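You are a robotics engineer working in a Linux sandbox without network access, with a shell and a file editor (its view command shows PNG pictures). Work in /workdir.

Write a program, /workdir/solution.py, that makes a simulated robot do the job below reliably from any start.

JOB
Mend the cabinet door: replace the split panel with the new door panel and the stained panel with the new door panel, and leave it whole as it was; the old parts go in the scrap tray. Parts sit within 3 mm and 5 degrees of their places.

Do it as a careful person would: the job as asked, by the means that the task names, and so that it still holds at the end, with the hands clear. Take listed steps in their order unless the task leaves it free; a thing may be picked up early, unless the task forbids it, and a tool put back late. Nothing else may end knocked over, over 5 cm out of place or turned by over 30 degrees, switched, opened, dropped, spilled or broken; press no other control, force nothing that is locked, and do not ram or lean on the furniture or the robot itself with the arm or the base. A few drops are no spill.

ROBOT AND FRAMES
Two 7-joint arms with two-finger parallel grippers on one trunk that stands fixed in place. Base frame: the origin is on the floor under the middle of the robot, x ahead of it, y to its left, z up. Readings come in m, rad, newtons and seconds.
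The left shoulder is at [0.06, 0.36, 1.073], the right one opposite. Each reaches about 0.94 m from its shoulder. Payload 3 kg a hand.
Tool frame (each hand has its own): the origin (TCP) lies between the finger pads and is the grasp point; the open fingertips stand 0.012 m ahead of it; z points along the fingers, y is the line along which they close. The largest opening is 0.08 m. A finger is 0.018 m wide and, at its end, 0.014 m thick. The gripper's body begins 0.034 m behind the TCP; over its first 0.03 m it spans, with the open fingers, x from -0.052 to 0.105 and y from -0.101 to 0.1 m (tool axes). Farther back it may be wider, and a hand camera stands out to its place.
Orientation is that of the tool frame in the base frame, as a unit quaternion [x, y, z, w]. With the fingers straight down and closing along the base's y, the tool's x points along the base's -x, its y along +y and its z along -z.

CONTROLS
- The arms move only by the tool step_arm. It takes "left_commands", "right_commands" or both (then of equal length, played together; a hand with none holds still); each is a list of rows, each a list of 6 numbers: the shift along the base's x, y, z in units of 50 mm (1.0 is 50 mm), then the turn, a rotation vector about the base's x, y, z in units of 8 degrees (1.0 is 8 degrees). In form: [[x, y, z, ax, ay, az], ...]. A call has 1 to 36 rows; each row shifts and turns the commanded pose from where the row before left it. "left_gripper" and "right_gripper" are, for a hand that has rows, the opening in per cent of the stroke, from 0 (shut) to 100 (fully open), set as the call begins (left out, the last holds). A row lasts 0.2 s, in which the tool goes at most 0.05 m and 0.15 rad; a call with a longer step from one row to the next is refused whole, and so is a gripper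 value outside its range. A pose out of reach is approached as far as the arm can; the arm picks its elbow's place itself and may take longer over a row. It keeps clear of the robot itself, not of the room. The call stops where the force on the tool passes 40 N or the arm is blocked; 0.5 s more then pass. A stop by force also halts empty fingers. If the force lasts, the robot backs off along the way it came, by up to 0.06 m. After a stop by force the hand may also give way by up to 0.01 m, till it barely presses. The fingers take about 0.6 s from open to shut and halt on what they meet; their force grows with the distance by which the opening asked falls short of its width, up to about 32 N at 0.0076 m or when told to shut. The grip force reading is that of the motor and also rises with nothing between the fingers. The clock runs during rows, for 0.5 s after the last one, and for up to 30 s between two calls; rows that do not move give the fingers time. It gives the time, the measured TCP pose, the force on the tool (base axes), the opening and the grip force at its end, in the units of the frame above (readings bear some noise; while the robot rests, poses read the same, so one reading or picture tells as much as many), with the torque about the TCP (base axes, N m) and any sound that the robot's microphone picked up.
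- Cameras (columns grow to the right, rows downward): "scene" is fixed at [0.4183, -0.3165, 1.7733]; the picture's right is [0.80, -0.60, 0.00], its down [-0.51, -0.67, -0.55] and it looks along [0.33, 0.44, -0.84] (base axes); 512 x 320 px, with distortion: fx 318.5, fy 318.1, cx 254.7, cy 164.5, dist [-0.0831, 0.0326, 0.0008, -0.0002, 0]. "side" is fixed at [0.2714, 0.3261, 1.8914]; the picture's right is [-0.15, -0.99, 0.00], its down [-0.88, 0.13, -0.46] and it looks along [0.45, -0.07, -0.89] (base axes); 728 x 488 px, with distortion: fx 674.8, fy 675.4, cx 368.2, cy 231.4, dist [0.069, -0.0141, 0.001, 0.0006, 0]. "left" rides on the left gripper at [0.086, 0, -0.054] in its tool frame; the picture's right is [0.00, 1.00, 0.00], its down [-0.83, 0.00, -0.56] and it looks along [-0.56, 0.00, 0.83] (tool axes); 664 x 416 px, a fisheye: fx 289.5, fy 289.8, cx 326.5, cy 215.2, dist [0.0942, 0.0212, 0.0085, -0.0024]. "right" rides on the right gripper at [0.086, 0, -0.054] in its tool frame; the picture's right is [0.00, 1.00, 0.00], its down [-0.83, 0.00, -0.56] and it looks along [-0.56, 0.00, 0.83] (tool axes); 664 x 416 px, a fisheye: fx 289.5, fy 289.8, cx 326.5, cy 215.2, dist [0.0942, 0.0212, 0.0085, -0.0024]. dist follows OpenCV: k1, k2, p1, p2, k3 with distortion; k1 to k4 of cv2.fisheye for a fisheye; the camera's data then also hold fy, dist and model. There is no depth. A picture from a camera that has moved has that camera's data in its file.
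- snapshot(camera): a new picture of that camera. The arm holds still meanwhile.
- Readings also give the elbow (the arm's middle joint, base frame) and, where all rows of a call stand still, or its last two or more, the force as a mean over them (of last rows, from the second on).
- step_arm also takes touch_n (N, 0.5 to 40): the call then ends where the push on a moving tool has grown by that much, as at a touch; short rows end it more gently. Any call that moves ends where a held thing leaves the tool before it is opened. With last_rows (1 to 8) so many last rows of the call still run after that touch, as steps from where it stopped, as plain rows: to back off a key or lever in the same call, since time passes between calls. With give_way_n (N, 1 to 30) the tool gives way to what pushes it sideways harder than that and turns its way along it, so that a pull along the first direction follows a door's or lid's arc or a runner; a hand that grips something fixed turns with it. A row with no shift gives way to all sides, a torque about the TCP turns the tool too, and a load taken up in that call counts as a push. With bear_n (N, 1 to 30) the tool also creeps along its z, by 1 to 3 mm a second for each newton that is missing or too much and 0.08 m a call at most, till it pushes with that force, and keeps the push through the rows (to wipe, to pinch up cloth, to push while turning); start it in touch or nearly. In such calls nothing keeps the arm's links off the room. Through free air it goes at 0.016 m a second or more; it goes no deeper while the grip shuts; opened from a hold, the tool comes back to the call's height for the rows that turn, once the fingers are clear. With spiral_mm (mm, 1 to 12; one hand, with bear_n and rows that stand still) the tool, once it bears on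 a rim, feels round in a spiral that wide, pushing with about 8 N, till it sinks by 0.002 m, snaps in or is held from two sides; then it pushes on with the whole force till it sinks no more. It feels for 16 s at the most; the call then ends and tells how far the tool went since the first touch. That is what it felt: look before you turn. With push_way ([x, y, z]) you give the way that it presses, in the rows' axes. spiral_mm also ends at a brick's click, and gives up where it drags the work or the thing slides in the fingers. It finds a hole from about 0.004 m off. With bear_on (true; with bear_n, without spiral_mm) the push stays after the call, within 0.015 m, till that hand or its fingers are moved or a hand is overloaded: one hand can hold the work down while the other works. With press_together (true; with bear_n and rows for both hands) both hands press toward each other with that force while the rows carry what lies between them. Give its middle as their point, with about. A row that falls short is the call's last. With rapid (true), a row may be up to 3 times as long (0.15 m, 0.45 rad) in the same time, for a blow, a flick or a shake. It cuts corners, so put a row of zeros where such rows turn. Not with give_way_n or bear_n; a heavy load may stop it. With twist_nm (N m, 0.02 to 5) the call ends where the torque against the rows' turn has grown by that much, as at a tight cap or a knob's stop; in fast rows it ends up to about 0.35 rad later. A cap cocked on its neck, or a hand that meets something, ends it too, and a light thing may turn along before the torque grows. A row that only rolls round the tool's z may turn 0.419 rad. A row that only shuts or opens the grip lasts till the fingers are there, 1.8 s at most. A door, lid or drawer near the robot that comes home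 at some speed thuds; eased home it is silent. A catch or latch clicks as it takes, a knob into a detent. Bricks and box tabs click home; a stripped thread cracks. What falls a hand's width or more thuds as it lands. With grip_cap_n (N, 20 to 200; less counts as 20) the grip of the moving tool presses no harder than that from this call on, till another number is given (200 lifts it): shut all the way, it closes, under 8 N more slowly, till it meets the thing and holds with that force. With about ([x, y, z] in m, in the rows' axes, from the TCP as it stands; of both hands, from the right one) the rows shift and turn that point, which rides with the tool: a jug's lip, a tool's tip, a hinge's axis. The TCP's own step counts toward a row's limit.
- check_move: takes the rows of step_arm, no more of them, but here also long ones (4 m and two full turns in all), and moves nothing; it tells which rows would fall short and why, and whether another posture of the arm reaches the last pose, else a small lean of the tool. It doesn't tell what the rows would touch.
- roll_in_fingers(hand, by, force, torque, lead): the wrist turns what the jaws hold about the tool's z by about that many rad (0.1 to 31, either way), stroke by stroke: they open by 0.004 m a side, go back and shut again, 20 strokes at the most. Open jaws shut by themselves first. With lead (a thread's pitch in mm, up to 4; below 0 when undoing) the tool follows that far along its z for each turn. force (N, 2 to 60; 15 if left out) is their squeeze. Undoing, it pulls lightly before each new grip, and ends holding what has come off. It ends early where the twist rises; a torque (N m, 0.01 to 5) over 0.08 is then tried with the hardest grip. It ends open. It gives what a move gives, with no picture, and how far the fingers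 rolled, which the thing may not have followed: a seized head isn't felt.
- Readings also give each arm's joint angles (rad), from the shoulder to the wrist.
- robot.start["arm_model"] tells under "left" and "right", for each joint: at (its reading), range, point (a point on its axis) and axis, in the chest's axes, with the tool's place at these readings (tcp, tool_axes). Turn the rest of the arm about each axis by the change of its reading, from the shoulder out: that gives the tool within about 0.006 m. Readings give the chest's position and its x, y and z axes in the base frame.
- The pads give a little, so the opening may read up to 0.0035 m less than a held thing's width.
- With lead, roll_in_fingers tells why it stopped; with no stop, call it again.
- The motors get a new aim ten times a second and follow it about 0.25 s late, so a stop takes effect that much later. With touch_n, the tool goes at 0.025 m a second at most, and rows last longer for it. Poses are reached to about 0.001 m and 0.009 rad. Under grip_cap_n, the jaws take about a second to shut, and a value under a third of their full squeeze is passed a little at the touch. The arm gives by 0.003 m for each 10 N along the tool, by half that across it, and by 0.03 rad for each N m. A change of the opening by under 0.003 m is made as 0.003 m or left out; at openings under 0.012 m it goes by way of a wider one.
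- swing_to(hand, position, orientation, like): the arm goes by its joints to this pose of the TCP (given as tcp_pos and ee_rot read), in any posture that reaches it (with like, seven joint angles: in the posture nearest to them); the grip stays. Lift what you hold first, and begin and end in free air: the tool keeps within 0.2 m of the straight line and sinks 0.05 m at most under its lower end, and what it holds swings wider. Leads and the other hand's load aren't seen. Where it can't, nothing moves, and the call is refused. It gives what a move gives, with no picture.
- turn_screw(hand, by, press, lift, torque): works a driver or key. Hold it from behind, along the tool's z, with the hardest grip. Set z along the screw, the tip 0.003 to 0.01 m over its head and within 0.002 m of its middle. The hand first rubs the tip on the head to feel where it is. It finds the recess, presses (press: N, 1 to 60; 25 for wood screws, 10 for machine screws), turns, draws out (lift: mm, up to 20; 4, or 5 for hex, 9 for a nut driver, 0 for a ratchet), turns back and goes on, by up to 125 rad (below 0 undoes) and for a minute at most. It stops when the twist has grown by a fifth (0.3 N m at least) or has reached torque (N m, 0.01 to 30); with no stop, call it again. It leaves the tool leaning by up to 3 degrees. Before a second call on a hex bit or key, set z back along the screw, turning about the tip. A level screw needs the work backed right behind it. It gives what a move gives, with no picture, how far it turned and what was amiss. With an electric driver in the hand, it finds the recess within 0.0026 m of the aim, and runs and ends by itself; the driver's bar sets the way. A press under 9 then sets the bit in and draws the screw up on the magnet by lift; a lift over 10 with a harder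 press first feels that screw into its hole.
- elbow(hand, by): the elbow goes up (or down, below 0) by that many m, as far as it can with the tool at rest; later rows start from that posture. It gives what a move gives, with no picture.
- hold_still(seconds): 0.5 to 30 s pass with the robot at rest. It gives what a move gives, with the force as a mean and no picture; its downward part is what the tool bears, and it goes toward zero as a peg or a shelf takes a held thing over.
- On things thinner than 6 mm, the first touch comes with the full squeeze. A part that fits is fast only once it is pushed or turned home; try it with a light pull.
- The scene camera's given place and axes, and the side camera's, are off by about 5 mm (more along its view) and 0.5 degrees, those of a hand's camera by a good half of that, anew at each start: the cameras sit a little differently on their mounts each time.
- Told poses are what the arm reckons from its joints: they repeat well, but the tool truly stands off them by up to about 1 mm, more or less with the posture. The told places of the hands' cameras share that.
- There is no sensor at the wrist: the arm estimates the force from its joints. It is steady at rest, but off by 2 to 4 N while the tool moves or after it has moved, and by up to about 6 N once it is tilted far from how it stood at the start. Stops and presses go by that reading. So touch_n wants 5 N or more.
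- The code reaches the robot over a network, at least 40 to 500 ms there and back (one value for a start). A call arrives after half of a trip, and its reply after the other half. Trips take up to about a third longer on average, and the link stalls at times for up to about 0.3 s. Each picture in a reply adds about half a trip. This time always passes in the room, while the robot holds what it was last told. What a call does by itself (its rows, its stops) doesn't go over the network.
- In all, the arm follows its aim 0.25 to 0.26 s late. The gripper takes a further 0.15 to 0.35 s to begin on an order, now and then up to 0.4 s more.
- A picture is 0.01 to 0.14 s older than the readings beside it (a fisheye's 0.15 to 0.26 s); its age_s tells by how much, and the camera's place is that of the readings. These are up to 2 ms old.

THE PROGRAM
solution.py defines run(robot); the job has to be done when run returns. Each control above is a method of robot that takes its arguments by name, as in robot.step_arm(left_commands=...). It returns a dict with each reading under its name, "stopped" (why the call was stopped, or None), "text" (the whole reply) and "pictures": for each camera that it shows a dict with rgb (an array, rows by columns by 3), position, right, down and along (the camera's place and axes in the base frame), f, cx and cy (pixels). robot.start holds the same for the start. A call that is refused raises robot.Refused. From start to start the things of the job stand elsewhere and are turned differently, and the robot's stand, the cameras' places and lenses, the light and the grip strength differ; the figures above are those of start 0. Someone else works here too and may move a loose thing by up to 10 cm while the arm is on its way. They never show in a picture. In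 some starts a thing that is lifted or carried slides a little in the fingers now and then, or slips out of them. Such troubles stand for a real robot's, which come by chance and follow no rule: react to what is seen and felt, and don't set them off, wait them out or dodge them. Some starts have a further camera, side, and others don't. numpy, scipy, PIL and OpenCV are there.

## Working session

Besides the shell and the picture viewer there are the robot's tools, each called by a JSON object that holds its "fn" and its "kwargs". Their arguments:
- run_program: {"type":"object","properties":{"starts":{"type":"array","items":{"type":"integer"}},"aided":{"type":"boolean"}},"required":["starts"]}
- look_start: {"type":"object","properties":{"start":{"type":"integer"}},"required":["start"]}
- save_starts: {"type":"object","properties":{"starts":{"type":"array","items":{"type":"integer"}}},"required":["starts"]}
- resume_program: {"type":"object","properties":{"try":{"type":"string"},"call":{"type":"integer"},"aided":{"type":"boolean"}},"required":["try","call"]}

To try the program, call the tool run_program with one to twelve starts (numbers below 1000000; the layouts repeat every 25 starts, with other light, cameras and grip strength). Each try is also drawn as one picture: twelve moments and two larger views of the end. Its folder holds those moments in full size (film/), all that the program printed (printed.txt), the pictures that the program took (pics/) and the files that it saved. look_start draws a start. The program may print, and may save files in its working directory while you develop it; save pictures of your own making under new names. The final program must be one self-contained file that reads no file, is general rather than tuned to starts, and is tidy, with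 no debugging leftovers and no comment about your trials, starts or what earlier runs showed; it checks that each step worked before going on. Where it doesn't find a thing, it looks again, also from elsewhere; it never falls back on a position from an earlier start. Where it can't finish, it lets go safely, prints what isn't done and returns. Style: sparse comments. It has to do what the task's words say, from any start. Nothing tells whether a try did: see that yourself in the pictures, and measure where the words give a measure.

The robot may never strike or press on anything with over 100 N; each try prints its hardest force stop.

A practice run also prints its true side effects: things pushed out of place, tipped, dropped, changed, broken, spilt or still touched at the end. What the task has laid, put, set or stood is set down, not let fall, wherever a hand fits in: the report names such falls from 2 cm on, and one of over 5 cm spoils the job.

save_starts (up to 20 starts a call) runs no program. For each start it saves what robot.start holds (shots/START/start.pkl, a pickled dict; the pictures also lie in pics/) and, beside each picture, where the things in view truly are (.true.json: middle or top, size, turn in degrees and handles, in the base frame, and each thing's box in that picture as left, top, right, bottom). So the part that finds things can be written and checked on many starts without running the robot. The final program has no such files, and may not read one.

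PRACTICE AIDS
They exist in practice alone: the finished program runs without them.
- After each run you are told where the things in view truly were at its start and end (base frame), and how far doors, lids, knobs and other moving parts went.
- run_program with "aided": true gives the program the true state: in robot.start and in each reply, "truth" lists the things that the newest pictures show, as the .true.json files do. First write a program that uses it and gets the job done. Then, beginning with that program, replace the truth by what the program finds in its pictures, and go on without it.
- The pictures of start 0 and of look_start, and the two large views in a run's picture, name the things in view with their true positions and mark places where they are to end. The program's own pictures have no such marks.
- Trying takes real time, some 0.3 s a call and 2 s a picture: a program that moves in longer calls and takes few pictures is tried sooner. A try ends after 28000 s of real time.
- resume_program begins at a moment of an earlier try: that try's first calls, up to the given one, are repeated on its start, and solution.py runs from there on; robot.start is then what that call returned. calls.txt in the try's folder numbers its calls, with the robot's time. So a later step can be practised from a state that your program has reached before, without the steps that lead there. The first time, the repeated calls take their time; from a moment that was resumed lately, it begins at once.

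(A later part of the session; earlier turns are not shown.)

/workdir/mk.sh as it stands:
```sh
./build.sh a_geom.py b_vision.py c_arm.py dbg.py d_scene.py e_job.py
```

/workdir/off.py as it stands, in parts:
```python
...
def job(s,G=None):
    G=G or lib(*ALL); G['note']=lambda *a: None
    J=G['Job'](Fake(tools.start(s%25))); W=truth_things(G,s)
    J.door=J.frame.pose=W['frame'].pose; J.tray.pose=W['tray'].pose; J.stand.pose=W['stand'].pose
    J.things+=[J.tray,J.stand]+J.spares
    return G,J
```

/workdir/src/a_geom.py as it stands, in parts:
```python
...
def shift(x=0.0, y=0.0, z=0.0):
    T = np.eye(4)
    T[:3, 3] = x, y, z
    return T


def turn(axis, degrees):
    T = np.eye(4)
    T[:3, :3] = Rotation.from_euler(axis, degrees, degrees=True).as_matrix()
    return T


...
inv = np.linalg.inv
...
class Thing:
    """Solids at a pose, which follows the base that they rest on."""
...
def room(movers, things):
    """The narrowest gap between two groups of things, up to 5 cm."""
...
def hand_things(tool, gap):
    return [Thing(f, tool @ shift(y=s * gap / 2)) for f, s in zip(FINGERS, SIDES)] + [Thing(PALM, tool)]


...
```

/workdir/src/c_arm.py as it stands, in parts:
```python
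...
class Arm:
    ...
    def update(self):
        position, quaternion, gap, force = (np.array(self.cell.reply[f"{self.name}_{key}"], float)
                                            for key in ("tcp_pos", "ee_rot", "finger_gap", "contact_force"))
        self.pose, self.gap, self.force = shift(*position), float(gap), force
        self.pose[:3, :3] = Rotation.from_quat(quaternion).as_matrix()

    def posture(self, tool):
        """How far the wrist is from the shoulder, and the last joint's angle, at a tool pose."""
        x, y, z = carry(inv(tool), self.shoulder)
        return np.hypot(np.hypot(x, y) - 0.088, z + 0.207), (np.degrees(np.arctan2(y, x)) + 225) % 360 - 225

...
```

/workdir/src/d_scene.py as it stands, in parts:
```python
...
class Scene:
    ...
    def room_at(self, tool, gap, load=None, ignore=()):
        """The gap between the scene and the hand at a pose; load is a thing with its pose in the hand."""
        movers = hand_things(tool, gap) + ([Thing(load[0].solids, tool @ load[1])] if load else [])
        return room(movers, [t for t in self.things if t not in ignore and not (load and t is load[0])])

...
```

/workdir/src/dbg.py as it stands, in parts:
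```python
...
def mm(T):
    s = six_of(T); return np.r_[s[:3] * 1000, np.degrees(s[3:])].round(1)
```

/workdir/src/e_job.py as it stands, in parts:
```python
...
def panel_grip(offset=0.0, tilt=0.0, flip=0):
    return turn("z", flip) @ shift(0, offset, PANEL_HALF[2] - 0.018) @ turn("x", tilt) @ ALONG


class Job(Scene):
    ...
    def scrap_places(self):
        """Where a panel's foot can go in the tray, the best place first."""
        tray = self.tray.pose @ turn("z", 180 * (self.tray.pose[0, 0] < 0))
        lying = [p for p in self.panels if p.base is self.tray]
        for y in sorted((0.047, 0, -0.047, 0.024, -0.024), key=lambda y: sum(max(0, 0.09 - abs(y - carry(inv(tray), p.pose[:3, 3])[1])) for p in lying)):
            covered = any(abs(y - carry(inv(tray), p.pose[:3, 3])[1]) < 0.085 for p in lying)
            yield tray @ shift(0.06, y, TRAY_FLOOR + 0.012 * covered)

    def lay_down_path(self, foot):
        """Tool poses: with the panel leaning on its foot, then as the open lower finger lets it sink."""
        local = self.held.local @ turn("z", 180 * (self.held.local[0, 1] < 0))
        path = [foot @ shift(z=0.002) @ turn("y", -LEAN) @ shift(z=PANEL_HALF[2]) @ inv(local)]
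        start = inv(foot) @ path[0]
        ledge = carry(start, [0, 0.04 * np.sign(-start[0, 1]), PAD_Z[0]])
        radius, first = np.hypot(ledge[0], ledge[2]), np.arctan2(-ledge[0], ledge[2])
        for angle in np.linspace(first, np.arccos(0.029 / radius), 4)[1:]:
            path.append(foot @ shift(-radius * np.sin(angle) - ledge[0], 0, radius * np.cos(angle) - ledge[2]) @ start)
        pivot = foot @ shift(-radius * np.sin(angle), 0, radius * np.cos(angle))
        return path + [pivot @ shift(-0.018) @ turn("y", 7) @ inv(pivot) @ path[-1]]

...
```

```bash
cd /workdir && cat src/b_vision.py
```

```text
# ---------------------------------------------------------------- pictures

BENCH_RGB = np.array([105.0, 127.0, 102.0])


def above(value, limit, width):
    return np.clip(0.5 + (value - limit) / (2 * width), 0, 1)


def likeness(rgb, colour):
    """How much balanced pixels look like a material, from 0 to 1."""
    r, g, b = np.moveaxis(np.log(rgb + 4), -1, 0)
    rg, gb, light = r - g, g - b, rgb[..., 1] / BENCH_RGB[1]
    if colour == "bench":
        return above(-rg, 0.06, 0.04) * above(gb, 0.07, 0.04)
    if colour == "red":
        return above(rg, 0.37, 0.06) * above(gb + 0.4 * np.minimum(light, 1), 0.53, 0.06)
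    if colour == "brown":
        return above(rg, 0.13, 0.06) * above(-gb, -0.40, 0.06) * above(rg - gb, -0.09, 0.05) * above(-light, -0.85, 0.1)
    if colour == "pale":
        return above(rg, -0.03, 0.04) * above(-rg - gb, -0.5, 0.06) * above(gb, 0.08, 0.05) * above(light, 0.5, 0.1)
    if colour == "tan":
        return above(rg + gb, 0.5, 0.06) * above(-rg, -0.39, 0.05) * above(gb - rg, 0.05, 0.05)
    if colour == "wood":
        return above(rg, -0.03, 0.04) * above(-rg, -0.39, 0.05) * above(gb, 0.08, 0.05) * above(light, 0.45, 0.1)
    if colour == "tray":
        return above(rg, -0.07, 0.04) * above(-rg, -0.24, 0.05) * above(light, 0.6, 0.15)
    return above(-light, -0.62, 0.15) * above(-np.hypot(rg, gb), -0.2, 0.06)


class View:
    """A hand camera's picture, with both hands as they stood."""

    def __init__(self, picture, mount, gap, others):
        self.picture, self.mount, self.others = picture, mount, others
        self.told = shift(*picture["position"])
        self.told[:3, :3] = Rotation.from_matrix(
            np.column_stack([picture[k] for k in ("right", "down", "along")])).as_matrix()
        self.tool = self.told @ inv(CAMERA)
        self.hands = hand_things(self.tool, gap)
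        raw = cv2.GaussianBlur(np.asarray(picture["rgb"], np.float32), (0, 0), 0.7)
        self.size = np.array(raw.shape[1::-1])
        bench = raw[likeness(raw, "bench") > 0.9]
        gain = BENCH_RGB / np.median(bench, axis=0) if len(bench) > 3000 else np.ones(3)
        self.rgb = raw * gain.astype(np.float32)
        self.maps = {}

    @property
    def pose(self):
        return self.told @ self.mount.pose

    def _radius(self, angle):
        return angle * np.polyval(np.r_[self.picture["dist"][::-1], 1], angle ** 2)

    def pixels(self, local):
        c = self.picture
        r = np.hypot(local[..., 0], local[..., 1]) + 1e-12
        scale = self._radius(np.minimum(np.arctan2(r, local[..., 2]), 1.5)) / r
        return np.stack([c["cx"] + c["f"] * scale * local[..., 0], c["cy"] + c["fy"] * scale * local[..., 1]], -1)

    def project(self, points):
        return self.pixels(carry(inv(self.pose), points))

    def rays(self, pixels):
        c = self.picture
        xy = (pixels - [c["cx"], c["cy"]]) / [c["f"], c["fy"]]
        table = np.linspace(0, 1.5, 600)
        angle = np.interp(np.linalg.norm(xy, axis=-1), self._radius(table), table)[..., None]
        return np.concatenate([unit(xy) * np.sin(angle), np.cos(angle)], -1) @ self.pose[:3, :3].T

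    def covers(self, pixels, margin=0):
        c = self.picture
        return (((pixels > margin) & (pixels < self.size - 1 - margin)).all(-1)
                & (np.linalg.norm(pixels - [c["cx"], c["cy"]], axis=-1) < 1.15 * c["f"]))

    def sample(self, pixels):
        return cv2.remap(self.rgb, pixels.astype(np.float32), None, cv2.INTER_LINEAR, borderMode=cv2.BORDER_REPLICATE)

    def map(self, colour):
        if colour not in self.maps:
            self.maps[colour] = likeness(self.rgb, colour)
        return self.maps[colour]

    def unexplained(self, things):
        """For every third pixel, whether it is free of the hands and the given things."""
        w, h = self.size
        pixels = lattice(np.arange(1, h + 2, 3), np.arange(1, w + 2, 3))[:, ::-1]
        ranges = cast(self.pose[:3, 3], self.rays(pixels), self.hands + self.others + things)[0]
        return cv2.erode(np.isinf(ranges).reshape(len(range(1, h + 2, 3)), -1).astype(np.uint8), np.ones((3, 3))) > 0

    def outline(self, thing, scene):
        """Points of a thing's visible outline, in its own axes, with their outward normals in the picture."""
        edges = np.concatenate([s.edges for s in thing.solids])
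        eye = carry(inv(thing.pose), self.pose[:3, 3])
        facing = np.einsum("nkj,nj->nk", edges[:, 2:], eye - edges[:, 0]) > 0
        edges = edges[facing[:, 0] != facing[:, 1]]
        at, ahead, out = (self.project(carry(thing.pose, edges[:, 0] + d))
                          for d in (0, 1e-4 * edges[:, 1], 1e-4 * (edges[:, 2] + edges[:, 3])))
        normals = unit(ahead - at)[:, ::-1] * [1, -1]
        normals *= np.sign(np.sum(normals * (out - at), 1))[:, None]
        keep = self.covers(at, 4)
        points, at, normals = edges[keep, 0], at[keep], normals[keep]
        things = [t for t in self.hands + self.others + scene if t is not thing] + [thing]
        rays = self.rays(np.r_[at - 1.5 * normals, at + 2 * normals, at + 0.3 * normals])
        ranges, colours = (a.reshape(3, -1) for a in cast(self.pose[:3, 3], rays, things))
        own, reach = thing.solids[0].colour, np.linalg.norm(points - eye, axis=1)
        keep = (colours[0] == own) & (colours[1:] != own).all(0) & (ranges[1:] > reach - 0.003).all(0)
        return points[keep], normals[keep]

    def borders(self, pixels, normals, colour, reach):
        """Where, along each normal, the colour ends; and whether such a place was found."""
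        steps = np.arange(-reach - 2.5, reach + 2.6, 0.5)
        line = pixels[:, None] + steps[:, None] * normals[:, None]
        aside = 1.2 * normals[:, None, ::-1] * [1, -1]
        rgb = (self.sample(line - aside) + self.sample(line) + self.sample(line + aside)) / 3
        own = likeness(rgb, colour)
        slope = np.linalg.norm(rgb[:, 2:] - rgb[:, :-2], axis=-1)
        before, peak, after = slope[:, 3:-5], slope[:, 4:-4], slope[:, 5:-3]
        change = np.maximum(own[:, 2:-8], own[:, :-10]) - np.minimum(own[:, 8:-2], own[:, 10:])
        merit = np.minimum(peak / 15, 1) * change * (peak >= before) * (peak > after) * (peak > 3)
        best = (merit * np.exp(-0.7 * (steps[5:-5] / reach) ** 2)).argmax(1)
        a, b, c, merit = (m[np.arange(len(best)), best] for m in (before, peak, after, merit))
        return steps[5:-5][best] + 0.25 * np.clip((a - c) / (a - 2 * b + c - 1e-9), -1, 1), merit > 0.15


def fit(pairs, free, scene, reaches=(8, 5, 3, 2, 2)):
    """Move the free things (and camera mounts) till the outlines match the pictures.

    pairs lists (view, thing); free gives each movable a spread (mm and degrees, own axes).
    Returns, for each pair, how many outline points matched and how many were in view.
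    """
    movers = list(free)
    first = [m.pose for m in movers]
    spread = np.concatenate([np.array(free[m]) * np.repeat([0.001, np.pi / 180], 3) for m in movers])
    x = np.zeros(len(spread))

    def place(x):
        for mover, pose, six in zip(movers, first, (x * spread).reshape(-1, 6)):
            mover.pose = pose @ nudge(six)

    for reach in reaches:
        marks, tally = [], []
        for view, thing in pairs:
            points, normals = view.outline(thing, scene)
            if len(points):
                at = view.project(carry(thing.pose, points))
                offsets, found = view.borders(at, normals, thing.solids[0].colour, reach)
                marks.append((view, thing, points[found], normals[found], (np.sum(at * normals, 1) + offsets)[found]))
            tally.append((np.sum(found & (abs(offsets) < 1.2)) if len(points) else 0, len(points)))
        if not marks:
            break

        def misses(x):
            place(x)
            return np.concatenate([np.sum(v.project(carry(t.pose, p)) * n, 1) - goal for v, t, p, n, goal in marks])

        miss = misses(x)
        slopes = np.column_stack([(misses(x + d) - miss) / 0.01 if s else 0 * miss
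                                  for d, s in zip(0.01 * np.eye(len(x)), spread)])
        step = np.zeros(len(x))
        for scale in (reach, reach / 2, reach / 3, reach / 4):
            weighted = slopes.T / (1 + ((miss + slopes @ step) / scale) ** 2) ** 2 / 2
            step = -np.linalg.solve(weighted @ slopes + np.eye(len(x)), weighted @ miss + x)
        x = x + step
        place(x)
    return np.array(tally)


def agreement(views, masks, pattern, places):
    """How well the pictures bear a pattern out at each place (x, y, z, heading), from -1 to 1.

    A pattern lists (points, colour, sign): the points should, or should not, show that colour.
    """
    cos, sin = np.cos(np.radians(places[:, 3:])), np.sin(np.radians(places[:, 3:]))
    scores = []
    for points, colour, sign in pattern:
        x, y, z = points.T
        world = np.stack([cos * x - sin * y, sin * x + cos * y, 0 * cos + z], -1) + places[:, None, :3]
        total, count = 0, 0.15 * len(points)
        for view, mask in zip(views, masks):
            pixels = view.project(world)
            u, v = np.moveaxis(np.clip(pixels.round(), 0, view.size - 1).astype(int), -1, 0)
            seen = view.covers(pixels) & mask[v // 3, u // 3]
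            total = total + (seen * (2 * view.map(colour)[v, u] - 1)).sum(1)
            count = count + seen.sum(1)
        scores.append(sign * total / count)
    return (np.mean(scores, 0) + np.min(scores, 0)) / 2


def search(views, scene, pattern, spots, headings, step, count=3):
    """The best few distinct poses for a pattern, starting from spots that lie step apart."""
    masks = [v.unexplained(scene) for v in views]
    turning = np.ptp(headings) / max(len(headings) - 1, 1)
    steps = np.array([step, step, step * (np.ptp(spots[:, 2]) > 0), turning])
    points, colour, _ = pattern[0]
    core = points[np.argsort(np.linalg.norm(points[:, :2], axis=1))[:5]]
    spots = spots[agreement(views, masks, [(core, colour, 1)], np.c_[spots, 0 * spots[:, 0]]) > -0.6]
    if not len(spots):
        return []
    places = np.c_[np.repeat(spots, len(headings), 0), np.tile(headings, len(spots))]
    scores = np.concatenate([agreement(views, masks, pattern, part)
                             for part in np.array_split(places, len(places) // 2000 + 1)])
    around = np.unique(lattice(*[(-1, 0, 1)] * 4) * steps, axis=0)
    found = []
    for _ in range(count + 5):
        place = places[scores.argmax()]
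        scores[(abs(places - place) <= 1.5 * steps + 1e-6).all(1)] = -2
        for scale in (1, 0.6, 0.6, 0.3, 0.3, 0.15):
            trial = agreement(views, masks, pattern, place + scale * around)
            place = place + scale * around[trial > trial.max() - 1e-3].mean(0)
        found.append((trial.max(), place))
    distinct = []
    for score, place in sorted(found, key=lambda f: -f[0]):
        if score > 0.3 and all((abs(place - other) > steps + 1e-6).any() for other in distinct):
            distinct.append(place)
    return [shift(*place[:3]) @ turn("z", place[3]) for place in distinct[:count]]


def mesh(x, y, z):
    return lattice(*[np.linspace(*span) if isinstance(span, tuple) else span for span in (x, y, z)])


def ring(x, y, z, count=9):
    along = np.linspace(-1, 1, count)
    return np.r_[lattice((-x, x), along * y, z), lattice(along * x, (-y, y), z)]


DOOR_PATTERN = [
    (np.r_[mesh(0, (-0.165, 0.165, 12), [-0.068, 0.069]), mesh(0, [-0.159, -0.05, 0.05, 0.159], (-0.04, 0.04, 4))], "red", 1),
    (mesh(0, np.add.outer([-PITCH, 0, PITCH], [-0.02, 0.02]).ravel(), (-0.025, 0.025, 3)), "red", -1),
    (np.r_[mesh(0, [-0.2, 0.2], (-0.06, 0.08, 6)), mesh(0.02, (-0.17, 0.17, 10), 0.108)], "red", -1)]
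TRAY_PATTERN = [(np.r_[mesh((-0.06, 0.06, 3), (-0.075, 0.075, 3), 0.01), ring(0.082, 0.1, 0.028, 6)], "tray", 1),
                (ring(0.112, 0.13, 0.02), "bench", 1)]
STAND_PATTERN = [(mesh([-0.047, -0.012, 0.012, 0.047], (-0.047, 0.047, 5), [0.01, 0.042]), "wood", 1),
                 (np.r_[ring(0.075, 0.075, 0.01), ring(0.1, 0.1, 0.01, 5)], "bench", 1)]
PEG_PATTERN = [(np.r_[mesh((-0.015, -0.003, 3), (-0.004, 0.004, 3), 0), mesh((0.004, 0.017, 5), 0, 0)], "brown", 1),
               (np.r_[mesh((-0.016, 0.02, 6), [-0.013, 0.013], 0), mesh((0.012, 0.02, 3), [-0.008, 0.008], 0),
                      mesh([-0.029, 0.028], (-0.005, 0.005, 3), 0)], "brown", -1)]
RAIL_PATTERN = [(mesh(0, (-0.172, 0.172, 21), [-0.01, 0.014]), "red", 1),
                (np.r_[mesh([-0.04, 0.04], (-0.17, 0.17, 8), 0), mesh((-0.004, 0.004, 3), [-0.205, -0.195, 0.195, 0.205], 0.015)], "red", -1)]
# For each kind of thing: its pattern, the headings and the step to search by, and its height over the bench.
SEARCHES = [(TRAY, TRAY_PATTERN, np.arange(-90, 90, 10), 0.015, 0),
            (STAND, STAND_PATTERN, np.arange(-45, 45, 10), 0.015, 0),
            (PEG, PEG_PATTERN, np.arange(-180, 180, 20), 0.004, PEG_REST),
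            (RAIL, RAIL_PATTERN, np.arange(-90, 90, 4), 0.012, 0.021)]


def marking(view, panel):
    """The share of a panel's face that is darker than the wood beside it."""
    face = mesh(-0.006, (-0.028, 0.028, 57), (-0.036, 0.036, 73))
    light = view.sample(view.project(carry(panel.pose, face)).reshape(57, 73, 2)).sum(-1)
    beside = np.minimum(np.maximum.accumulate(light), np.maximum.accumulate(light[::-1])[::-1])
    return np.mean(light < 0.85 * beside)
```

```bash
cd /workdir && cat src/c_arm.py src/dbg.py src/d_scene.py
```

```text
# ---------------------------------------------------------------- arms

class Arm:
    def __init__(self, cell, name):
        self.cell, self.name = cell, name
        self.update()
        self.aim = self.pose
        self.mount = Thing([], np.eye(4))
        self.shoulder = np.array([0.06, 0.36 if name == "left" else -0.36, 1.073])

    def update(self):
        position, quaternion, gap, force = (np.array(self.cell.reply[f"{self.name}_{key}"], float)
                                            for key in ("tcp_pos", "ee_rot", "finger_gap", "contact_force"))
        self.pose, self.gap, self.force = shift(*position), float(gap), force
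        self.pose[:3, :3] = Rotation.from_quat(quaternion).as_matrix()

    def posture(self, tool):
        """How far the wrist is from the shoulder, and the last joint's angle, at a tool pose."""
        x, y, z = carry(inv(tool), self.shoulder)
        return np.hypot(np.hypot(x, y) - 0.088, z + 0.207), (np.degrees(np.arctan2(y, x)) + 225) % 360 - 225

    def reaches(self, tool, stretch=0.7):
        distance, angle = self.posture(tool)
        return distance < stretch and -195 < angle < 108

    def route(self, start, goals):
        """The poses from start on, with long turns split so that the wrist keeps off its stop."""
        poses = [start]
        for goal in goals:
            swing = self.posture(goal)[1] - self.posture(poses[-1])[1]
            if abs(swing) > 120:
                poses.append(blend(poses[-1] @ turn("z", -swing / 2), goal @ turn("z", swing / 2), 0.5))
            poses.append(goal)
        return poses

    def rows(self, start, goal, pace):
        way = goal[:3, 3] - start[:3, 3]
        spin = Rotation.from_matrix(goal[:3, :3] @ start[:3, :3].T).as_rotvec()
        need = max(np.linalg.norm(way) / pace, np.linalg.norm(spin) / 0.13, 1e-6)
        shares = np.ones(int(np.ceil(need - 1e-9)))
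        if pace > 0.01 and need > 1.5:
            shares = np.r_[0.4, np.ones(int(np.ceil(need - 0.6))), 0.4]
        return np.outer(shares / shares.sum(), np.r_[way / 0.05, np.degrees(spin) / 8])

    def move(self, *goals, pace=0.04, opening=None, wait=0, **options):
        """Go through the goals at pace m a row. True if nothing stopped the arm."""
        poses = self.route(self.aim, goals)
        rows = np.concatenate([self.rows(a, b, pace) for a, b in zip(poses, poses[1:])] + [np.zeros((wait, 6))])
        if opening is not None:
            options[f"{self.name}_gripper"] = float(np.clip(opening / 0.08 * 100, 0, 100))
        for part in np.array_split(rows, (len(rows) + 35) // 36):
            stopped = self.cell.call("step_arm", **{f"{self.name}_commands": part.tolist()}, **options)["stopped"]
            self.update()
            if stopped:
                self.aim = self.pose
                return False
        self.aim = poses[-1]
        return True

    def travel(self, *goals, **options):
        """A move through free air. True if it arrived."""
        for _ in range(3):
            if not self.move(*goals, wait=1, **options):
                return False
            distance, angle = apart(self.pose, self.aim)
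            if distance < 0.0015 and angle < 0.6:
                return True
            self.aim, goals = self.pose, goals[-1:]
        return distance < 0.004 and angle < 2

    def grip(self, opening):
        self.move(opening=opening, wait=4)
        return self.gap

    def look(self):
        picture = self.cell.call("snapshot", camera=self.name)["pictures"][self.name]
        other = self.cell.right if self is self.cell.left else self.cell.left
        view = View(picture, self.mount, self.gap, hand_things(other.pose, other.gap))
        self.pose = view.tool
        return view


class Cell:
    def __init__(self, robot):
        self.robot, self.reply = robot, robot.start
        self.left, self.right = Arm(self, "left"), Arm(self, "right")

    def call(self, control, **arguments):
        try:
            self.reply = {**self.reply, **getattr(self.robot, control)(**arguments)}
        except self.robot.Refused as refusal:
            raise Trouble(f"the robot refused a call ({refusal})")
        return self.reply


# ---- development only
import pickle as _pk, sys as _sys, os as _os
_LOG = []
def note(*a):
    with open('log.txt', 'a') as f: print(*a, file=f)

_call = Cell.call
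def _dbg_call(self, control, **a):
    r = _call(self, control, **a)
    fr = _sys._getframe(1); names = []
    while fr and len(names) < 6:
        n = fr.f_code.co_name
        if n not in ('call', 'run', '<listcomp>'): names.append('%s:%d' % (n, fr.f_lineno) if len(names) else n)
        if n == 'run': break
        fr = fr.f_back
    e = dict(r); e['where'] = names; e['control'] = control; e['args'] = a
    e['mounts'] = (self.left.mount.pose.copy(), self.right.mount.pose.copy())
    with open('log.pkl', 'ab') as f: _pk.dump(e, f)
    _LOG.append(1)
    if control != 'snapshot':
        h = 'right' if 'right_commands' in a or a.get('hand') == 'right' else 'left'
        extra = [l[:110] for l in r['text'].split('\n') if not l.startswith(('left', 'right', 'chest', 'clock', 'stops so'))]
        note('#%d %.0fs' % (len(_LOG), r['clock']), '<'.join(names[1:4]), h[0], r[h + '_tcp_pos'], 'F', r[h + '_contact_force'], 'g', r[h + '_finger_gap'], *extra)
    return r
Cell.call = _dbg_call
np.set_printoptions(suppress=True, linewidth=200)
def mm(T):
    s = six_of(T); return np.r_[s[:3] * 1000, np.degrees(s[3:])].round(1)


# ---------------------------------------------------------------- the bench as seen

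ALONG = turn("z", -90) @ DOWN
PARK = shift(0.36, -0.26, 1.12) @ turn("z", 20) @ turn("y", -20) @ DOWN
MOUNT_SPREAD = (3, 3, 4, 0.4, 0.4, 0.4)


def share(tally):
    matched, seen = np.sum(tally, 0)
    return matched / (seen + 10)


class Scene:
    """What stands on the bench, kept up to date from pictures, and the moves among it."""

    def __init__(self, robot):
        cell = Cell(robot)
        self.arm, self.eye = cell.left, cell.right
        self.door = np.eye(4)
        self.frame = Thing(FRAME, np.eye(4))
        self.rail = Thing(RAIL, RAIL_SEAT, self.frame)
        self.pegs = [Thing(PEG, seat, self.frame) for seat in PEG_SEATS]
        self.panels = [Thing(PANEL, seat, self.frame) for seat in PANEL_SEATS]
        self.things = [self.frame, Thing(JIG, np.eye(4), self.frame), self.rail, *self.pegs, *self.panels]
        self.tray, self.stand = Thing(TRAY, np.eye(4)), Thing(STAND, np.eye(4))
        self.spares = [Thing(PANEL, seat, self.stand) for seat in STAND_SEATS]
        self.held = None

    @property
    def bench(self):
        return level(self.door) @ shift(z=TABLE_Z)

    # Moving

    def room_at(self, tool, gap, load=None, ignore=()):
        """The gap between the scene and the hand at a pose; load is a thing with its pose in the hand."""
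        movers = hand_things(tool, gap) + ([Thing(load[0].solids, tool @ load[1])] if load else [])
        return room(movers, [t for t in self.things if t not in ignore and not (load and t is load[0])])

    def go(self, goal, opening=None):
        """Take the hand and its load to a goal, by the lowest way that is clear."""
        arm, start = self.arm, self.arm.aim
        gap, load = max(arm.gap, opening or 0), self.held and (self.held, self.held.local)
        need = min(0.015, *(self.room_at(T, gap, load) - 0.002 for T in (start, goal)))
        heights = np.arange(max(start[2, 3], goal[2, 3]), 1.2, 0.02)
        for path in [[goal]] + [[raised(start, z - start[2, 3]), raised(goal, z - goal[2, 3]), goal] for z in heights]:
            poses = arm.route(start, path)
            if all(self.room_at(blend(a, b, k), gap, load) >= need for a, b in zip(poses, poses[1:])
                   for k in np.linspace(0, 1, int(np.dot(apart(a, b), (70, 0.15))) + 2)[1:]):
                break
        arrived = arm.travel(*path, opening=opening)
        self.check_grip()
        if not arrived:
            raise Miss("the arm did not get where it was sent")

    def check_grip(self):
        if self.held and self.arm.gap < 0.004:
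            self.held.rest_on(None)
            self.held = None
            raise Miss("a part slipped out of the fingers")

    # Seeing

    def door_pairs(self, views):
        return [(v, t) for v in views for t in [self.frame] + [self.rail] * (self.rail.base is self.frame)]

    def look(self):
        """A picture from the working hand, with the door's pose refreshed from it."""
        view = self.arm.look()
        self.frame.pose = self.door
        fit(self.door_pairs([view]), {self.frame: (0.8, 0.8, 0.4, 0, 0.1, 0.1)}, self.things, (4, 3, 2))
        return view

    def find_door(self):
        spots = mesh((0.55, 0.91, 25), (-0.1, 0.65, 51), (0.78, 0.9, 9))
        for x, y, yaw in (0.55, 0.3, 0), (0.45, 0.15, 0), (0.45, 0.45, 0), (0.5, 0.3, -25):
            if self.arm.travel(shift(x, y, 1.08) @ turn("z", yaw) @ DOWN, opening=0.08):
                view = self.arm.look()
                for self.frame.pose in search([view], [], DOOR_PATTERN, spots, np.arange(-30, 31, 10), 0.015):
                    tally = fit(self.door_pairs([view]), {self.frame: (15, 15, 15, 0, 0, 3)}, self.things, (16, 12, 8, 5, 3, 2))
                    if share(tally) > 0.55:
                        return view
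        raise Trouble("the door was not found")

    def calibrate(self):
        """Fit the door and the cameras' mounts to views from several sides."""
        arm, eye = self.arm, self.eye
        eye.travel(PARK)
        views = [self.find_door()]
        for place in (shift(-0.12, 0, 0.16) @ turn("y", -30) @ DOWN, shift(-0.05, -0.08, 0.17) @ turn("z", 70) @ DOWN,
                      shift(0, 0, 0.17) @ ALONG, shift(-0.05, 0.08, 0.17) @ turn("z", -70) @ DOWN, None):
            pairs = self.door_pairs(views) + [(views[0], finger) for finger in views[0].hands[:2]]
            tally = fit(pairs, {self.frame: (8, 8, 8, 0, 0, 2), arm.mount: MOUNT_SPREAD}, self.things, (14, 10, 6, 4, 3, 2))
            self.door = self.frame.pose
            if place is not None:
                self.go(self.door @ place)
                views.append(arm.look())
        if share(tally) < 0.6:
            raise Trouble("the door does not look as it should")
        views.append(eye.look())
        fit([(views[-1], t) for t in [self.frame, self.rail] + views[-1].hands[:2]], {eye.mount: MOUNT_SPREAD},
            self.things, (16, 12, 8, 5, 3, 2))
        return views

    def riders(self, thing):
        return [thing] + [t for t in self.spares if t.base is thing]

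    def match(self, thing, views, reaches=(12, 8, 5, 3, 2, 2)):
        """Fit a thing on the bench from where it is thought to be; how much of its outline bears that out."""
        tally = fit([(v, t) for v in views for t in self.riders(thing)], {thing: (8, 8, 0.5, 0, 0, 6)},
                    self.things + self.riders(thing), reaches)
        return share(tally)

    def locate(self, thing, views, fresh=False):
        """Find a thing that stands on the bench in the views. False leaves its pose as it was."""
        before = thing.pose
        if not fresh and self.match(thing, views) > 0.65:
            return True
        pattern, headings, step, rest = next(how for solids, *how in SEARCHES if solids is thing.solids)
        spots = lattice(np.arange(0.52, 1, step), np.arange(-0.35, 0.85, step), self.bench[2, 3] + rest)
        others = [t for t in self.things if t not in self.riders(thing)]
        found = []
        for pose in search(views, others, pattern, spots, headings, step):
            for thing.pose in [pose] + [pose @ turn("z", 90)] * (thing is self.stand):
                found.append((self.match(thing, views), thing.pose))
        score, pose = max(found, key=lambda f: f[0], default=(0, None))
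        note('locate', thing.solids[0].colour, [(round(f[0], 2), f[1][:2, 3].round(3)) for f in found])
        thing.pose = pose if score > 0.55 else before
        return score > 0.55

    def hunt(self, thing):
        """Look over the whole bench for a thing, from one place after another."""
        places = [self.bench @ shift(x, y, 0.33) @ turn("z", yaw) @ DOWN for x, y, yaw in (
            (-0.1, 0.28, 0), (-0.1, 0, 0), (-0.1, -0.28, 0), (0.03, 0.1, -90), (0.03, -0.15, -90), (0.03, 0.33, -90))]
        for place in sorted(places, key=lambda T: np.linalg.norm(T[:2, 3] - thing.pose[:2, 3])):
            self.go(place)
            if self.locate(thing, [self.look()], fresh=True):
                return
        raise Trouble("a part is nowhere to be seen")

    def approach(self, thing, hover, opening=None):
        """Go to hover(), which depends on the thing's pose, till a picture from there confirms that pose."""
        for _ in range(5):
            before = thing.pose
            self.go(hover(), opening)
            view = self.look()
            if not self.locate(thing, [view]):
                self.hunt(thing)
            elif apart(before, thing.pose)[0] < 0.008 and abs(np.sin(np.radians(apart(before, thing.pose)[1]))) < 0.15:
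                return view
        raise Trouble("a part does not stay where it was seen")

    def survey(self):
        views = self.calibrate()
        self.go(self.bench @ shift(-0.05, 0.29, 0.29) @ DOWN)
        above_stand = self.look()
        for thing, seen_in, side in (self.stand, [views[0], above_stand], 0.3), (self.tray, [views[0], views[3], views[-1]], -0.35):
            thing.pose = self.bench @ shift(y=side)
            if not self.locate(thing, seen_in, fresh=True):
                self.hunt(thing)
            self.things += self.riders(thing)
        return views[1]

    def gauge(self, views, also=None):
        """Measure how the held part sits in the fingers."""
        part, start = self.held, self.held.pose
        peg = part.solids is PEG
        spread = (3, 0.4, 3, 0, 6, 0.7) if peg else (0.3, 6, 6, 5, 0.4, 0.4)
        found = []
        for slide, tip in (0, 0), (1, 0), (0, 1), (0, -1), (2, 0), (1, 1), (1, -1), (1, 2), (1, -2):
            part.pose = (self.arm.pose @ shift(z=slide * (0.003 if peg else 0.008))
                         @ turn("y", tip * (12 if peg else 6)) @ inv(self.arm.pose) @ start)
            found.append((share(fit([(v, part) for v in views], {part: spread}, self.things, (12, 8, 5, 3, 2, 2))), part.pose))
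            if found[-1][0] > 0.7:
                break
        score, part.pose = max(found, key=lambda f: f[0])
        note('gauge', round(score, 2), len(found), mm(inv(start) @ part.pose))
        return score

    def inspect(self):
        """Measure the held part against the door, with the other hand's camera in front."""
        self.eye.travel(level(self.door) @ shift(-0.19, -0.11, 0.22) @ turn("z", 22) @ turn("y", -45) @ DOWN)
        views = [self.look(), self.eye.look()]
        self.eye.travel(PARK)
        tally = fit([(views[1], t) for t in [self.frame] + views[1].hands[:2]], {self.eye.mount: (1.5, 1.5, 1.5, 0.3, 0.3, 0.3)}, self.things)
        note('eye', tally.tolist(), mm(self.eye.mount.pose))
        if self.gauge(views) < 0.4:
            raise Miss("the held part cannot be made out")
```

```bash
cd /workdir && cat off.py tools.py /tmp/t16.py
```

```text
"offline helpers: load the src parts, rebuild Views from logs, overlay"
import pickle, numpy as np, cv2, os
import tools
from tools import save, grid
def lib(*parts):
    g={}
    src=''.join(open('/workdir/src/'+p).read() for p in parts)
    open('/tmp/lib_src.py','w').write(src)
    exec(compile(src,'/tmp/lib_src.py','exec'),g); return g
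def log(run):
    out=[]
    with open(f'/workdir/runs/{run}/log.pkl','rb') as f:
        while True:
            try: out.append(pickle.load(f))
            except EOFError: return out
class Fake:
    def __init__(s,start): s.start=start
def views(G,run,L=None,use_mounts=False):
    L=L or log(run); cell=G['Cell'](Fake(L[0])); V=[]
    for i,e in enumerate(L):
        if e['control']=='snapshot':
            cell.reply=e; arm=getattr(cell,e['args']['camera']); other=cell.right if arm is cell.left else cell.left; cell.left.update(); cell.right.update(); v=G["View"](e["pictures"][arm.name],arm.mount,arm.gap,G["hand_things"](other.pose,other.gap)); v.n=i+1; v.arm=arm.name; v.tcp=arm.pose; v.gap=arm.gap; v.where=e['where']; v.truth=e.get('truth')
            if use_mounts: v.mount=G['Thing']([],e['mounts'][arm.name=='right'])
            V.append(v)
    return cell,V
def true_scene(G,s):
    T=tools.truth(s%25); sh,turn=G['shift'],G['turn']; Th=G['Thing']
    g=lambda n:[t for t in T if t['name']==n]
    D=sh(0.71,g('door rail')[0]['centre'][1],0.842)
    return D,T
def overlay(G,v,things,scene=(),z=2,crop=None,flip=True,gam=0.8,borders=0):
    im=np.ascontiguousarray((255*np.clip(v.picture['rgb']/255.,0,1)**gam).astype(np.uint8))
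    x0,y0,x1,y1=crop or (0,0,im.shape[1],im.shape[0])
    x0,y0=max(int(x0),0),max(int(y0),0); x1,y1=int(x1),int(y1)
    im=np.pad(im,((0,600),(0,600),(0,0)))[y0:y1,x0:x1]
    im=cv2.resize(im,None,fx=z,fy=z,interpolation=cv2.INTER_CUBIC)
    cols=[(255,255,0),(0,255,255),(255,0,255),(0,0,255),(255,128,0),(0,255,0)]
    for k,t in enumerate(things):
        p,n=v.outline(t,list(scene))
        if not len(p): continue
        at=v.project(G['carry'](t.pose,p))
        for q in at: cv2.circle(im,tuple(int(round(c*16)) for c in ((q-[x0,y0]+.5)*z-.5)),16,cols[k%6],-1,cv2.LINE_AA,4)
        if borders:
            o,f=v.borders(at,n,t.solids[0].colour,borders)
            for q in (at+o[:,None]*n)[f]: cv2.circle(im,tuple(int(round(c*16)) for c in ((q-[x0,y0]+.5)*z-.5)),12,(255,0,0),-1,cv2.LINE_AA,4)
    return np.ascontiguousarray(im[::-1,::-1]) if flip else im
def truth_things(G,s):
    T=tools.truth(s%25); sh,turn,Th=G['shift'],G['turn'],G['Thing']
    g=lambda n:[t for t in T if t['name']==n]
    D=sh(0.71,g('door rail')[0]['centre'][1],0.842)
    new=[t for t in g('door panel') if t['centre'][2]<0.82]
    c=np.mean([t['centre'] for t in new],0)
    S=sh(c[0],c[1],0.74)@turn('z',new[0]['yaw']+90)
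    t=g('scrap tray inside')[0]; Y=sh(t['top'][0],t['top'][1],0.74)@turn('z',t['yaw']+90)
    W=dict(frame=Th(G['FRAME'],D),jig=Th(G['JIG'],D),rail=Th(G['RAIL'],D@G['RAIL_SEAT']),stand=Th(G['STAND'],S),tray=Th(G['TRAY'],Y))
    for i,p in enumerate(G['PANEL_SEATS']): W['p%d'%i]=Th(G['PANEL'],D@p)
    for i,p in enumerate(G['PEG_SEATS']): W['g%d'%i]=Th(G['PEG'],D@p)
    for i,p in enumerate(G['STAND_SEATS']): W['n%d'%i]=Th(G['PANEL'],S@p)
    return W
def zoom(G,v,P,things,scene=(),r=66,size=450,borders=0):
    c=np.clip(v.project(np.asarray(P,float)).round(),r,[664-r,416-r])
    im=overlay(G,v,things,scene,z=size/(2*r),crop=(c[0]-r,c[1]-r,c[0]+r,c[1]+r),borders=borders)[:size,:size]
    return np.pad(im,((0,size-im.shape[0]),(0,size-im.shape[1]),(0,0)))
ALL=('a_geom.py','b_vision.py','c_arm.py','dbg.py','d_scene.py','e_job.py')
def job(s,G=None):
    G=G or lib(*ALL); G['note']=lambda *a: None
    J=G['Job'](Fake(tools.start(s%25))); W=truth_things(G,s)
    J.door=J.frame.pose=W['frame'].pose; J.tray.pose=W['tray'].pose; J.stand.pose=W['stand'].pose
    J.things+=[J.tray,J.stand]+J.spares
    return G,J
import json,glob,pickle
def truth(s):
    T={}
    for f in glob.glob(f'/workdir/shots/{s}/pics/*.true.json'):
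        for t in json.load(open(f))['things']:
            k=(t['name'],tuple(t.get('centre',t.get('top'))))
            T[k]=t
    return sorted(T.values(),key=lambda t:(t['name'],t.get('centre',t.get('top'))[1]))
def start(s): return pickle.load(open(f'/workdir/shots/{s}/start.pkl','rb'))
import numpy as np, cv2
def project(c,P):
    P=np.asarray(P,float); sh=P.shape[:-1]
    Q=(P.reshape(-1,3)-np.asarray(c['position']))@np.array([c['right'],c['down'],c['along']]).T
    k=c['dist']
    if c.get('model')=='fisheye':
        r=np.hypot(Q[:,0],Q[:,1])+1e-12; t=np.arctan2(r,Q[:,2]); t2=t*t
        s=t*(1+t2*(k[0]+t2*(k[1]+t2*(k[2]+t2*k[3]))))/r
        s=np.where(t>1.5,1e3,s)
        x,y=Q[:,0]*s,Q[:,1]*s
    else:
        z=np.maximum(Q[:,2],1e-6);a,b=Q[:,0]/z,Q[:,1]/z; r2=np.minimum(a*a+b*b,2.5)
        g=1+r2*(k[0]+r2*(k[1]+r2*k[4]))
        x=a*g+2*k[2]*a*b+k[3]*(r2+2*a*a); y=b*g+k[2]*(r2+2*b*b)+2*k[3]*a*b
    return np.stack([c['cx']+c['f']*x,c['cy']+c['fy']*y],-1).reshape(sh+(2,))
def ortho(c,o,u,v,nu,nv):
    G=np.asarray(o)+np.arange(nu)[None,:,None]*np.asarray(u)+np.arange(nv)[:,None,None]*np.asarray(v)
    m=project(c,G).astype(np.float32)
    return cv2.remap(c['rgb'],m[...,0],m[...,1],cv2.INTER_CUBIC)
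def save(n,im): cv2.imwrite('/workdir/v/'+n+'.png',np.ascontiguousarray(im[...,::-1]))
def grid(ims,n):
    ims=list(ims)
    while len(ims)%n: ims.append(np.zeros_like(ims[0]))
    return np.vstack([np.hstack(ims[i:i+n]) for i in range(0,len(ims),n)])
def plane(c,o,u,v,w,h,res,gam=0.7,tick=0.01):
    "metric view of the plane through o (top-left), u right, v down"
    u=np.array(u,float);v=np.array(v,float)
    im=ortho(c,o,u*res,v*res,int(w/res),int(h/res)); im=(255*(im/255.)**gam).astype(np.uint8)
    for i in range(int(w/tick)+1):
        x=int(round(i*tick/res)); cv2.line(im,(x,0),(x,14 if i%5 else 30),(255,255,0),1)
        for j in range(int(h/tick)+1): cv2.circle(im,(x,int(round(j*tick/res))),1,(255,255,0) if i%5 or j%5 else (255,0,0),-1)
    return im
def load(run,h='left'):
    D={}
    for c in pickle.load(open(f'/workdir/runs/{run}/shots_{h}.pkl','rb')): D.setdefault(c['tag'],c)
    return D
import sys,time; sys.path.insert(0,'/workdir')
from off import *
G=None
for s in range(25):
    G,J=job(s,G); globals().update({k:v for k,v in G.items() if not k.startswith('__')})
    out=[]
    for i in (0,1):
        p=J.panels[i]; J.rail.base=None; J.rail.pose=J.bench@shift(-.123,0,.021)
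        for g in J.pegs: g.base=None; g.pose=J.bench@shift(-.08,.12,.007)
        grips = [(panel_grip(offset, 0, flip),offset,flip) for flip in (0, 180) for offset in (0, 0.018, -0.018)]
        grip=next(g for g in grips if J.room_at(p.pose @ g[0], 0.034, ignore=[p]) > 0.0015)
        out.append(grip[1:]+(round(1000*J.room_at(p.pose @ grip[0], 0.034, ignore=[p]),1),))
        p.base,p.local,J.held=J.arm,inv(grip[0]),p
        try:
            foot,path=J.scrap_plan(); out.append((mm(inv(J.tray.pose)@foot)[1:3],round(1000*min(J.room_at(T,0.08,ignore=J.panels) for T in path)),round(max(J.arm.posture(T)[0] for T in path),3)))
            p.base=J.tray; p.pose=foot @ shift(-PANEL_HALF[2], 0, PANEL_HALF[0]) @ turn("y", -90)
        except Trouble as t: out.append('FAIL'); p.base=J.tray; p.pose=J.tray.pose
        J.held=None
        try:
            q,g=J.spare_plan(PANEL_SEATS[i]); out.append((mm(g@inv(ALONG))[[1,3]],round(J.arm.posture(q.pose@g)[0],3))); q.base=J.frame; q.local=PANEL_SEATS[i]
        except Trouble as t: out.append('FAIL')
    print(s,str(out if s==0 else [out[k] for k in (1,2,4,5)]).replace('array','').replace('np.float64',''))
```

```bash
cd /workdir && cat > /tmp/t17.py <<'E'
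import sys,time; sys.path.insert(0,'/workdir')
from off import *
G=None
for s in (0,9):
    G,J=job(s,G); globals().update({k:v for k,v in G.items() if not k.startswith('__')})
    p=J.panels[0]; grip=panel_grip(.018,0,180)
    p.base,p.local,J.held=J.arm,inv(grip),p
    for foot in J.scrap_places():
        path=J.lay_down_path(foot)
        print(mm(inv(J.tray.pose)@foot)[:3],[round(1000*J.room_at(T,0.08,ignore=J.panels),1) for T in path],[np.round(J.arm.posture(T),2).tolist() for T in path[::4]])
    for T in path:
        H=hand_things(T,.08)
        print(mm(inv(foot)@T),[[round(1000*room([Thing([so],h.pose)],[J.tray]),1) for so in h.solids] for h in H])
E
python3 /tmp/t17.py
```

```text
[60. 47.  6.] [np.float64(7.6), np.float64(6.2), np.float64(4.7), np.float64(4.4), np.float64(1.9)] [[0.62, -67.4], [0.61, -68.16]]
[60. -0.  6.] [np.float64(26.6), np.float64(19.2), np.float64(11.2), np.float64(4.4), np.float64(1.9)] [[0.64, -63.23], [0.63, -64.09]]
[ 60. -47.   6.] [np.float64(26.6), np.float64(19.2), np.float64(11.2), np.float64(4.4), np.float64(1.9)] [[0.66, -59.34], [0.65, -60.29]]
[60. 24.  6.] [np.float64(26.2), np.float64(19.2), np.float64(11.2), np.float64(4.4), np.float64(1.9)] [[0.63, -65.32], [0.62, -66.13]]
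[ 60. -24.   6.] [np.float64(26.6), np.float64(19.2), np.float64(11.2), np.float64(4.4), np.float64(1.9)] [[0.65, -61.21], [0.64, -62.11]]
[-45.5  18.   80.8 110.4 110.4  29.6] [[50.0, 50.0, 50.0], [np.float64(47.2), np.float64(44.6), np.float64(36.1)], [np.float64(26.6), 50.0, 50.0, 50.0, 50.0]]
[-53.1  18.   69.7 110.4 110.4  29.6] [[50.0, 50.0, 50.0], [np.float64(36.1), np.float64(33.5), np.float64(26.3)], [np.float64(19.2), 50.0, 50.0, 50.0, 50.0]]
[-59.2  18.   57.8 110.4 110.4  29.6] [[np.float64(40.6), np.float64(44.3), 50.0], [np.float64(24.1), np.float64(21.5), np.float64(16.3)], [np.float64(11.2), 50.0, 50.0, 50.0, 50.0]]
[-63.8  18.   45.1 110.4 110.4  29.6] [[np.float64(38.0), np.float64(34.3), np.float64(45.3)], [np.float64(11.5), np.float64(8.8), np.float64(7.6)], [np.float64(4.4), np.float64(42.0), np.float64(35.8), 50.0, 50.0]]
[-80.1  18.   40.5 114.6 114.6  23.3] [[np.float64(40.3), np.float64(40.1), 50.0], [np.float64(11.7), np.float64(9.1), np.float64(1.9)], [np.float64(13.7), np.float64(41.5), np.float64(36.9), 50.0, 50.0]]
[60. 47.  6.] [np.float64(8.3), np.float64(0.8), np.float64(-2.9), np.float64(-5.2), np.float64(-11.1)] [[0.67, -43.95], [0.67, -44.93]]
[60.  0.  6.] [np.float64(26.6), np.float64(19.2), np.float64(11.2), np.float64(4.4), np.float64(1.9)] [[0.7, -41.29], [0.7, -42.27]]
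[ 60. -47.   6.] [np.float64(26.6), np.float64(19.2), np.float64(11.2), np.float64(4.4), np.float64(1.9)] [[0.74, -38.88], [0.73, -39.84]]
[60. 24.  6.] [np.float64(8.4), np.float64(6.7), np.float64(6.7), np.float64(4.4), np.float64(1.9)] [[0.69, -42.61], [0.68, -43.6]]
[ 60. -24.   6.] [np.float64(26.6), np.float64(19.2), np.float64(11.2), np.float64(4.4), np.float64(1.9)] [[0.72, -40.03], [0.71, -41.0]]
[-45.5  18.   80.8 110.4 110.4  29.6] [[50.0, 50.0, 50.0], [np.float64(47.2), np.float64(44.6), np.float64(36.1)], [np.float64(26.6), 50.0, 50.0, 50.0, 50.0]]
[-53.1  18.   69.7 110.4 110.4  29.6] [[50.0, 50.0, 50.0], [np.float64(36.1), np.float64(33.5), np.float64(26.3)], [np.float64(19.2), 50.0, 50.0, 50.0, 50.0]]
[-59.2  18.   57.8 110.4 110.4  29.6] [[np.float64(40.6), np.float64(44.3), 50.0], [np.float64(24.1), np.float64(21.5), np.float64(16.3)], [np.float64(11.2), 50.0, 50.0, 50.0, 50.0]]
[-63.8  18.   45.1 110.4 110.4  29.6] [[np.float64(38.0), np.float64(34.3), np.float64(45.3)], [np.float64(11.5), np.float64(8.8), np.float64(7.6)], [np.float64(4.4), np.float64(42.0), np.float64(35.8), 50.0, 50.0]]
[-80.1  18.   40.5 114.6 114.6  23.3] [[np.float64(40.3), np.float64(40.1), 50.0], [np.float64(11.7), np.float64(9.1), np.float64(1.9)], [np.float64(13.7), np.float64(41.5), np.float64(36.9), 50.0, 50.0]]
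```

```bash
cd /workdir && python3 - <<'E'
import re
s=open('src/e_job.py').read()
s=s.replace('pivot @ shift(-0.018) @ turn("y", 7)','pivot @ shift(-0.018, 0, 0.002) @ turn("y", 7)')
s=s.replace('for offset in (0, 0.018, -0.018)]','for offset in (0, 0.019, -0.019)]')
open('src/e_job.py','w').write(s)
E
sed -i 's/(0, 0.018, -0.018)/(0, 0.019, -0.019)/' /tmp/t16.py; python3 /tmp/t16.py | cut -c1-220; ./mk.sh
```

```text
0 [(0.019, 180, (3.7)), (([47.,  6.]), 2, (0.622)), (([ 0., 12.]), (0.586)), (0, 0, (17.7)), (([-47.,   6.]), 3, (0.664)), (([ 0., 12.]), (0.635))]
1 [(([47.,  6.]), 3, (0.633)), (([ 0., 12.]), (0.601)), (([-47.,   6.]), 3, (0.666)), (([ 0., 12.]), (0.652))]
2 [(([0., 6.]), 3, (0.597)), (([ 0., 12.]), (0.554)), (([-47.,  18.]), 10, (0.614)), (([ 0., 12.]), (0.606))]
3 [(([47.,  6.]), 3, (0.62)), (([ 0., 12.]), (0.58)), (([-47.,   6.]), 3, (0.631)), (([ 0., 12.]), (0.64))]
4 [(([0., 6.]), 3, (0.666)), (([ 0., 12.]), (0.483)), (([24., 18.]), 10, (0.661)), (([ 0., 12.]), (0.527))]
5 [(([0., 6.]), 3, (0.683)), (([ 0., 12.]), (0.52)), (([47., 18.]), 10, (0.662)), (([ 0., 12.]), (0.58))]
6 [(([47.,  6.]), 3, (0.584)), (([ 0., 12.]), (0.545)), (([-47.,   6.]), 3, (0.676)), (([ 0., 12.]), (0.603))]
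7 [(([47.,  6.]), 3, (0.629)), (([ 0., 12.]), (0.55)), (([-47.,   6.]), 3, (0.671)), (([ 0., 12.]), (0.61))]
8 [(([-0.,  6.]), 3, (0.668)), (([ 0., 12.]), (0.648)), (([47., 18.]), 10, (0.645)), (([ 0., 20.]), (0.686))]
9 [(([24.,  6.]), 3, (0.688)), (([ 0., 12.]), (0.514)), (([47., 18.]), 2, (0.684)), (([ 0., 12.]), (0.572))]
10 [(([47.,  6.]), 3, (0.633)), (([ 0., 12.]), (0.555)), (([-47.,   6.]), 3, (0.699)), (([ 0., 12.]), (0.606))]
11 [(([47.,  6.]), 3, (0.616)), (([ 0., 12.]), (0.569)), (([-47.,   6.]), 3, (0.64)), (([ 0., 12.]), (0.618))]
12 [(([47.,  6.]), 3, (0.617)), (([ 0., 12.]), (0.578)), (([-47.,   6.]), 3, (0.696)), (([ 0., 12.]), (0.625))]
13 [(([47.,  6.]), 3, (0.575)), (([ 0., 12.]), (0.535)), (([-47.,   6.]), 3, (0.644)), (([ 0., 12.]), (0.594))]
14 [(([47.,  6.]), 3, (0.582)), (([ 0., 12.]), (0.565)), (([-47.,   6.]), 3, (0.633)), (([ 0., 12.]), (0.607))]
15 [(([47.,  6.]), 3, (0.657)), (([ 0., 12.]), (0.579)), (([-24.,  18.]), 10, (0.694)), (([ 0., 12.]), (0.639))]
16 [(([47.,  6.]), 3, (0.624)), (([ 0., 12.]), (0.49)), (([ 0., 18.]), 10, (0.68)), (([ 0., 12.]), (0.547))]
17 [(([0., 6.]), 3, (0.592)), (([ 0., 12.]), (0.547)), (([-47.,  18.]), 10, (0.629)), (([ 0., 12.]), (0.581))]
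18 [(([47.,  6.]), 3, (0.653)), (([ 0., 12.]), (0.643)), (([-47.,   6.]), 3, (0.669)), (([ 0., 12.]), (0.702))]
19 [(([47.,  6.]), 3, (0.556)), (([ 0., 12.]), (0.574)), (([-47.,   6.]), 3, (0.602)), (([ 0., 12.]), (0.619))]
20 [(([47.,  6.]), 3, (0.561)), (([ 0., 12.]), (0.639)), (([-47.,   6.]), 3, (0.644)), (([0., 0.]), (0.689))]
21 [(([-0.,  6.]), 3, (0.599)), (([ 0., 12.]), (0.498)), (([47., 18.]), 10, (0.583)), (([ 0., 12.]), (0.555))]
22 [(([47.,  6.]), 3, (0.676)), (([ 0., 12.]), (0.647)), (([24., 18.]), 10, (0.693)), (([ 0., 20.]), (0.686))]
23 [(([0., 6.]), 3, (0.607)), (([ 0., 12.]), (0.59)), (([-47.,  18.]), 10, (0.64)), (([ 0., 12.]), (0.65))]
24 [(([47.,  6.]), 3, (0.606)), (([ 0., 12.]), (0.64)), (([-47.,   6.]), 3, (0.679)), (([-12.,  12.]), (0.687))]
```

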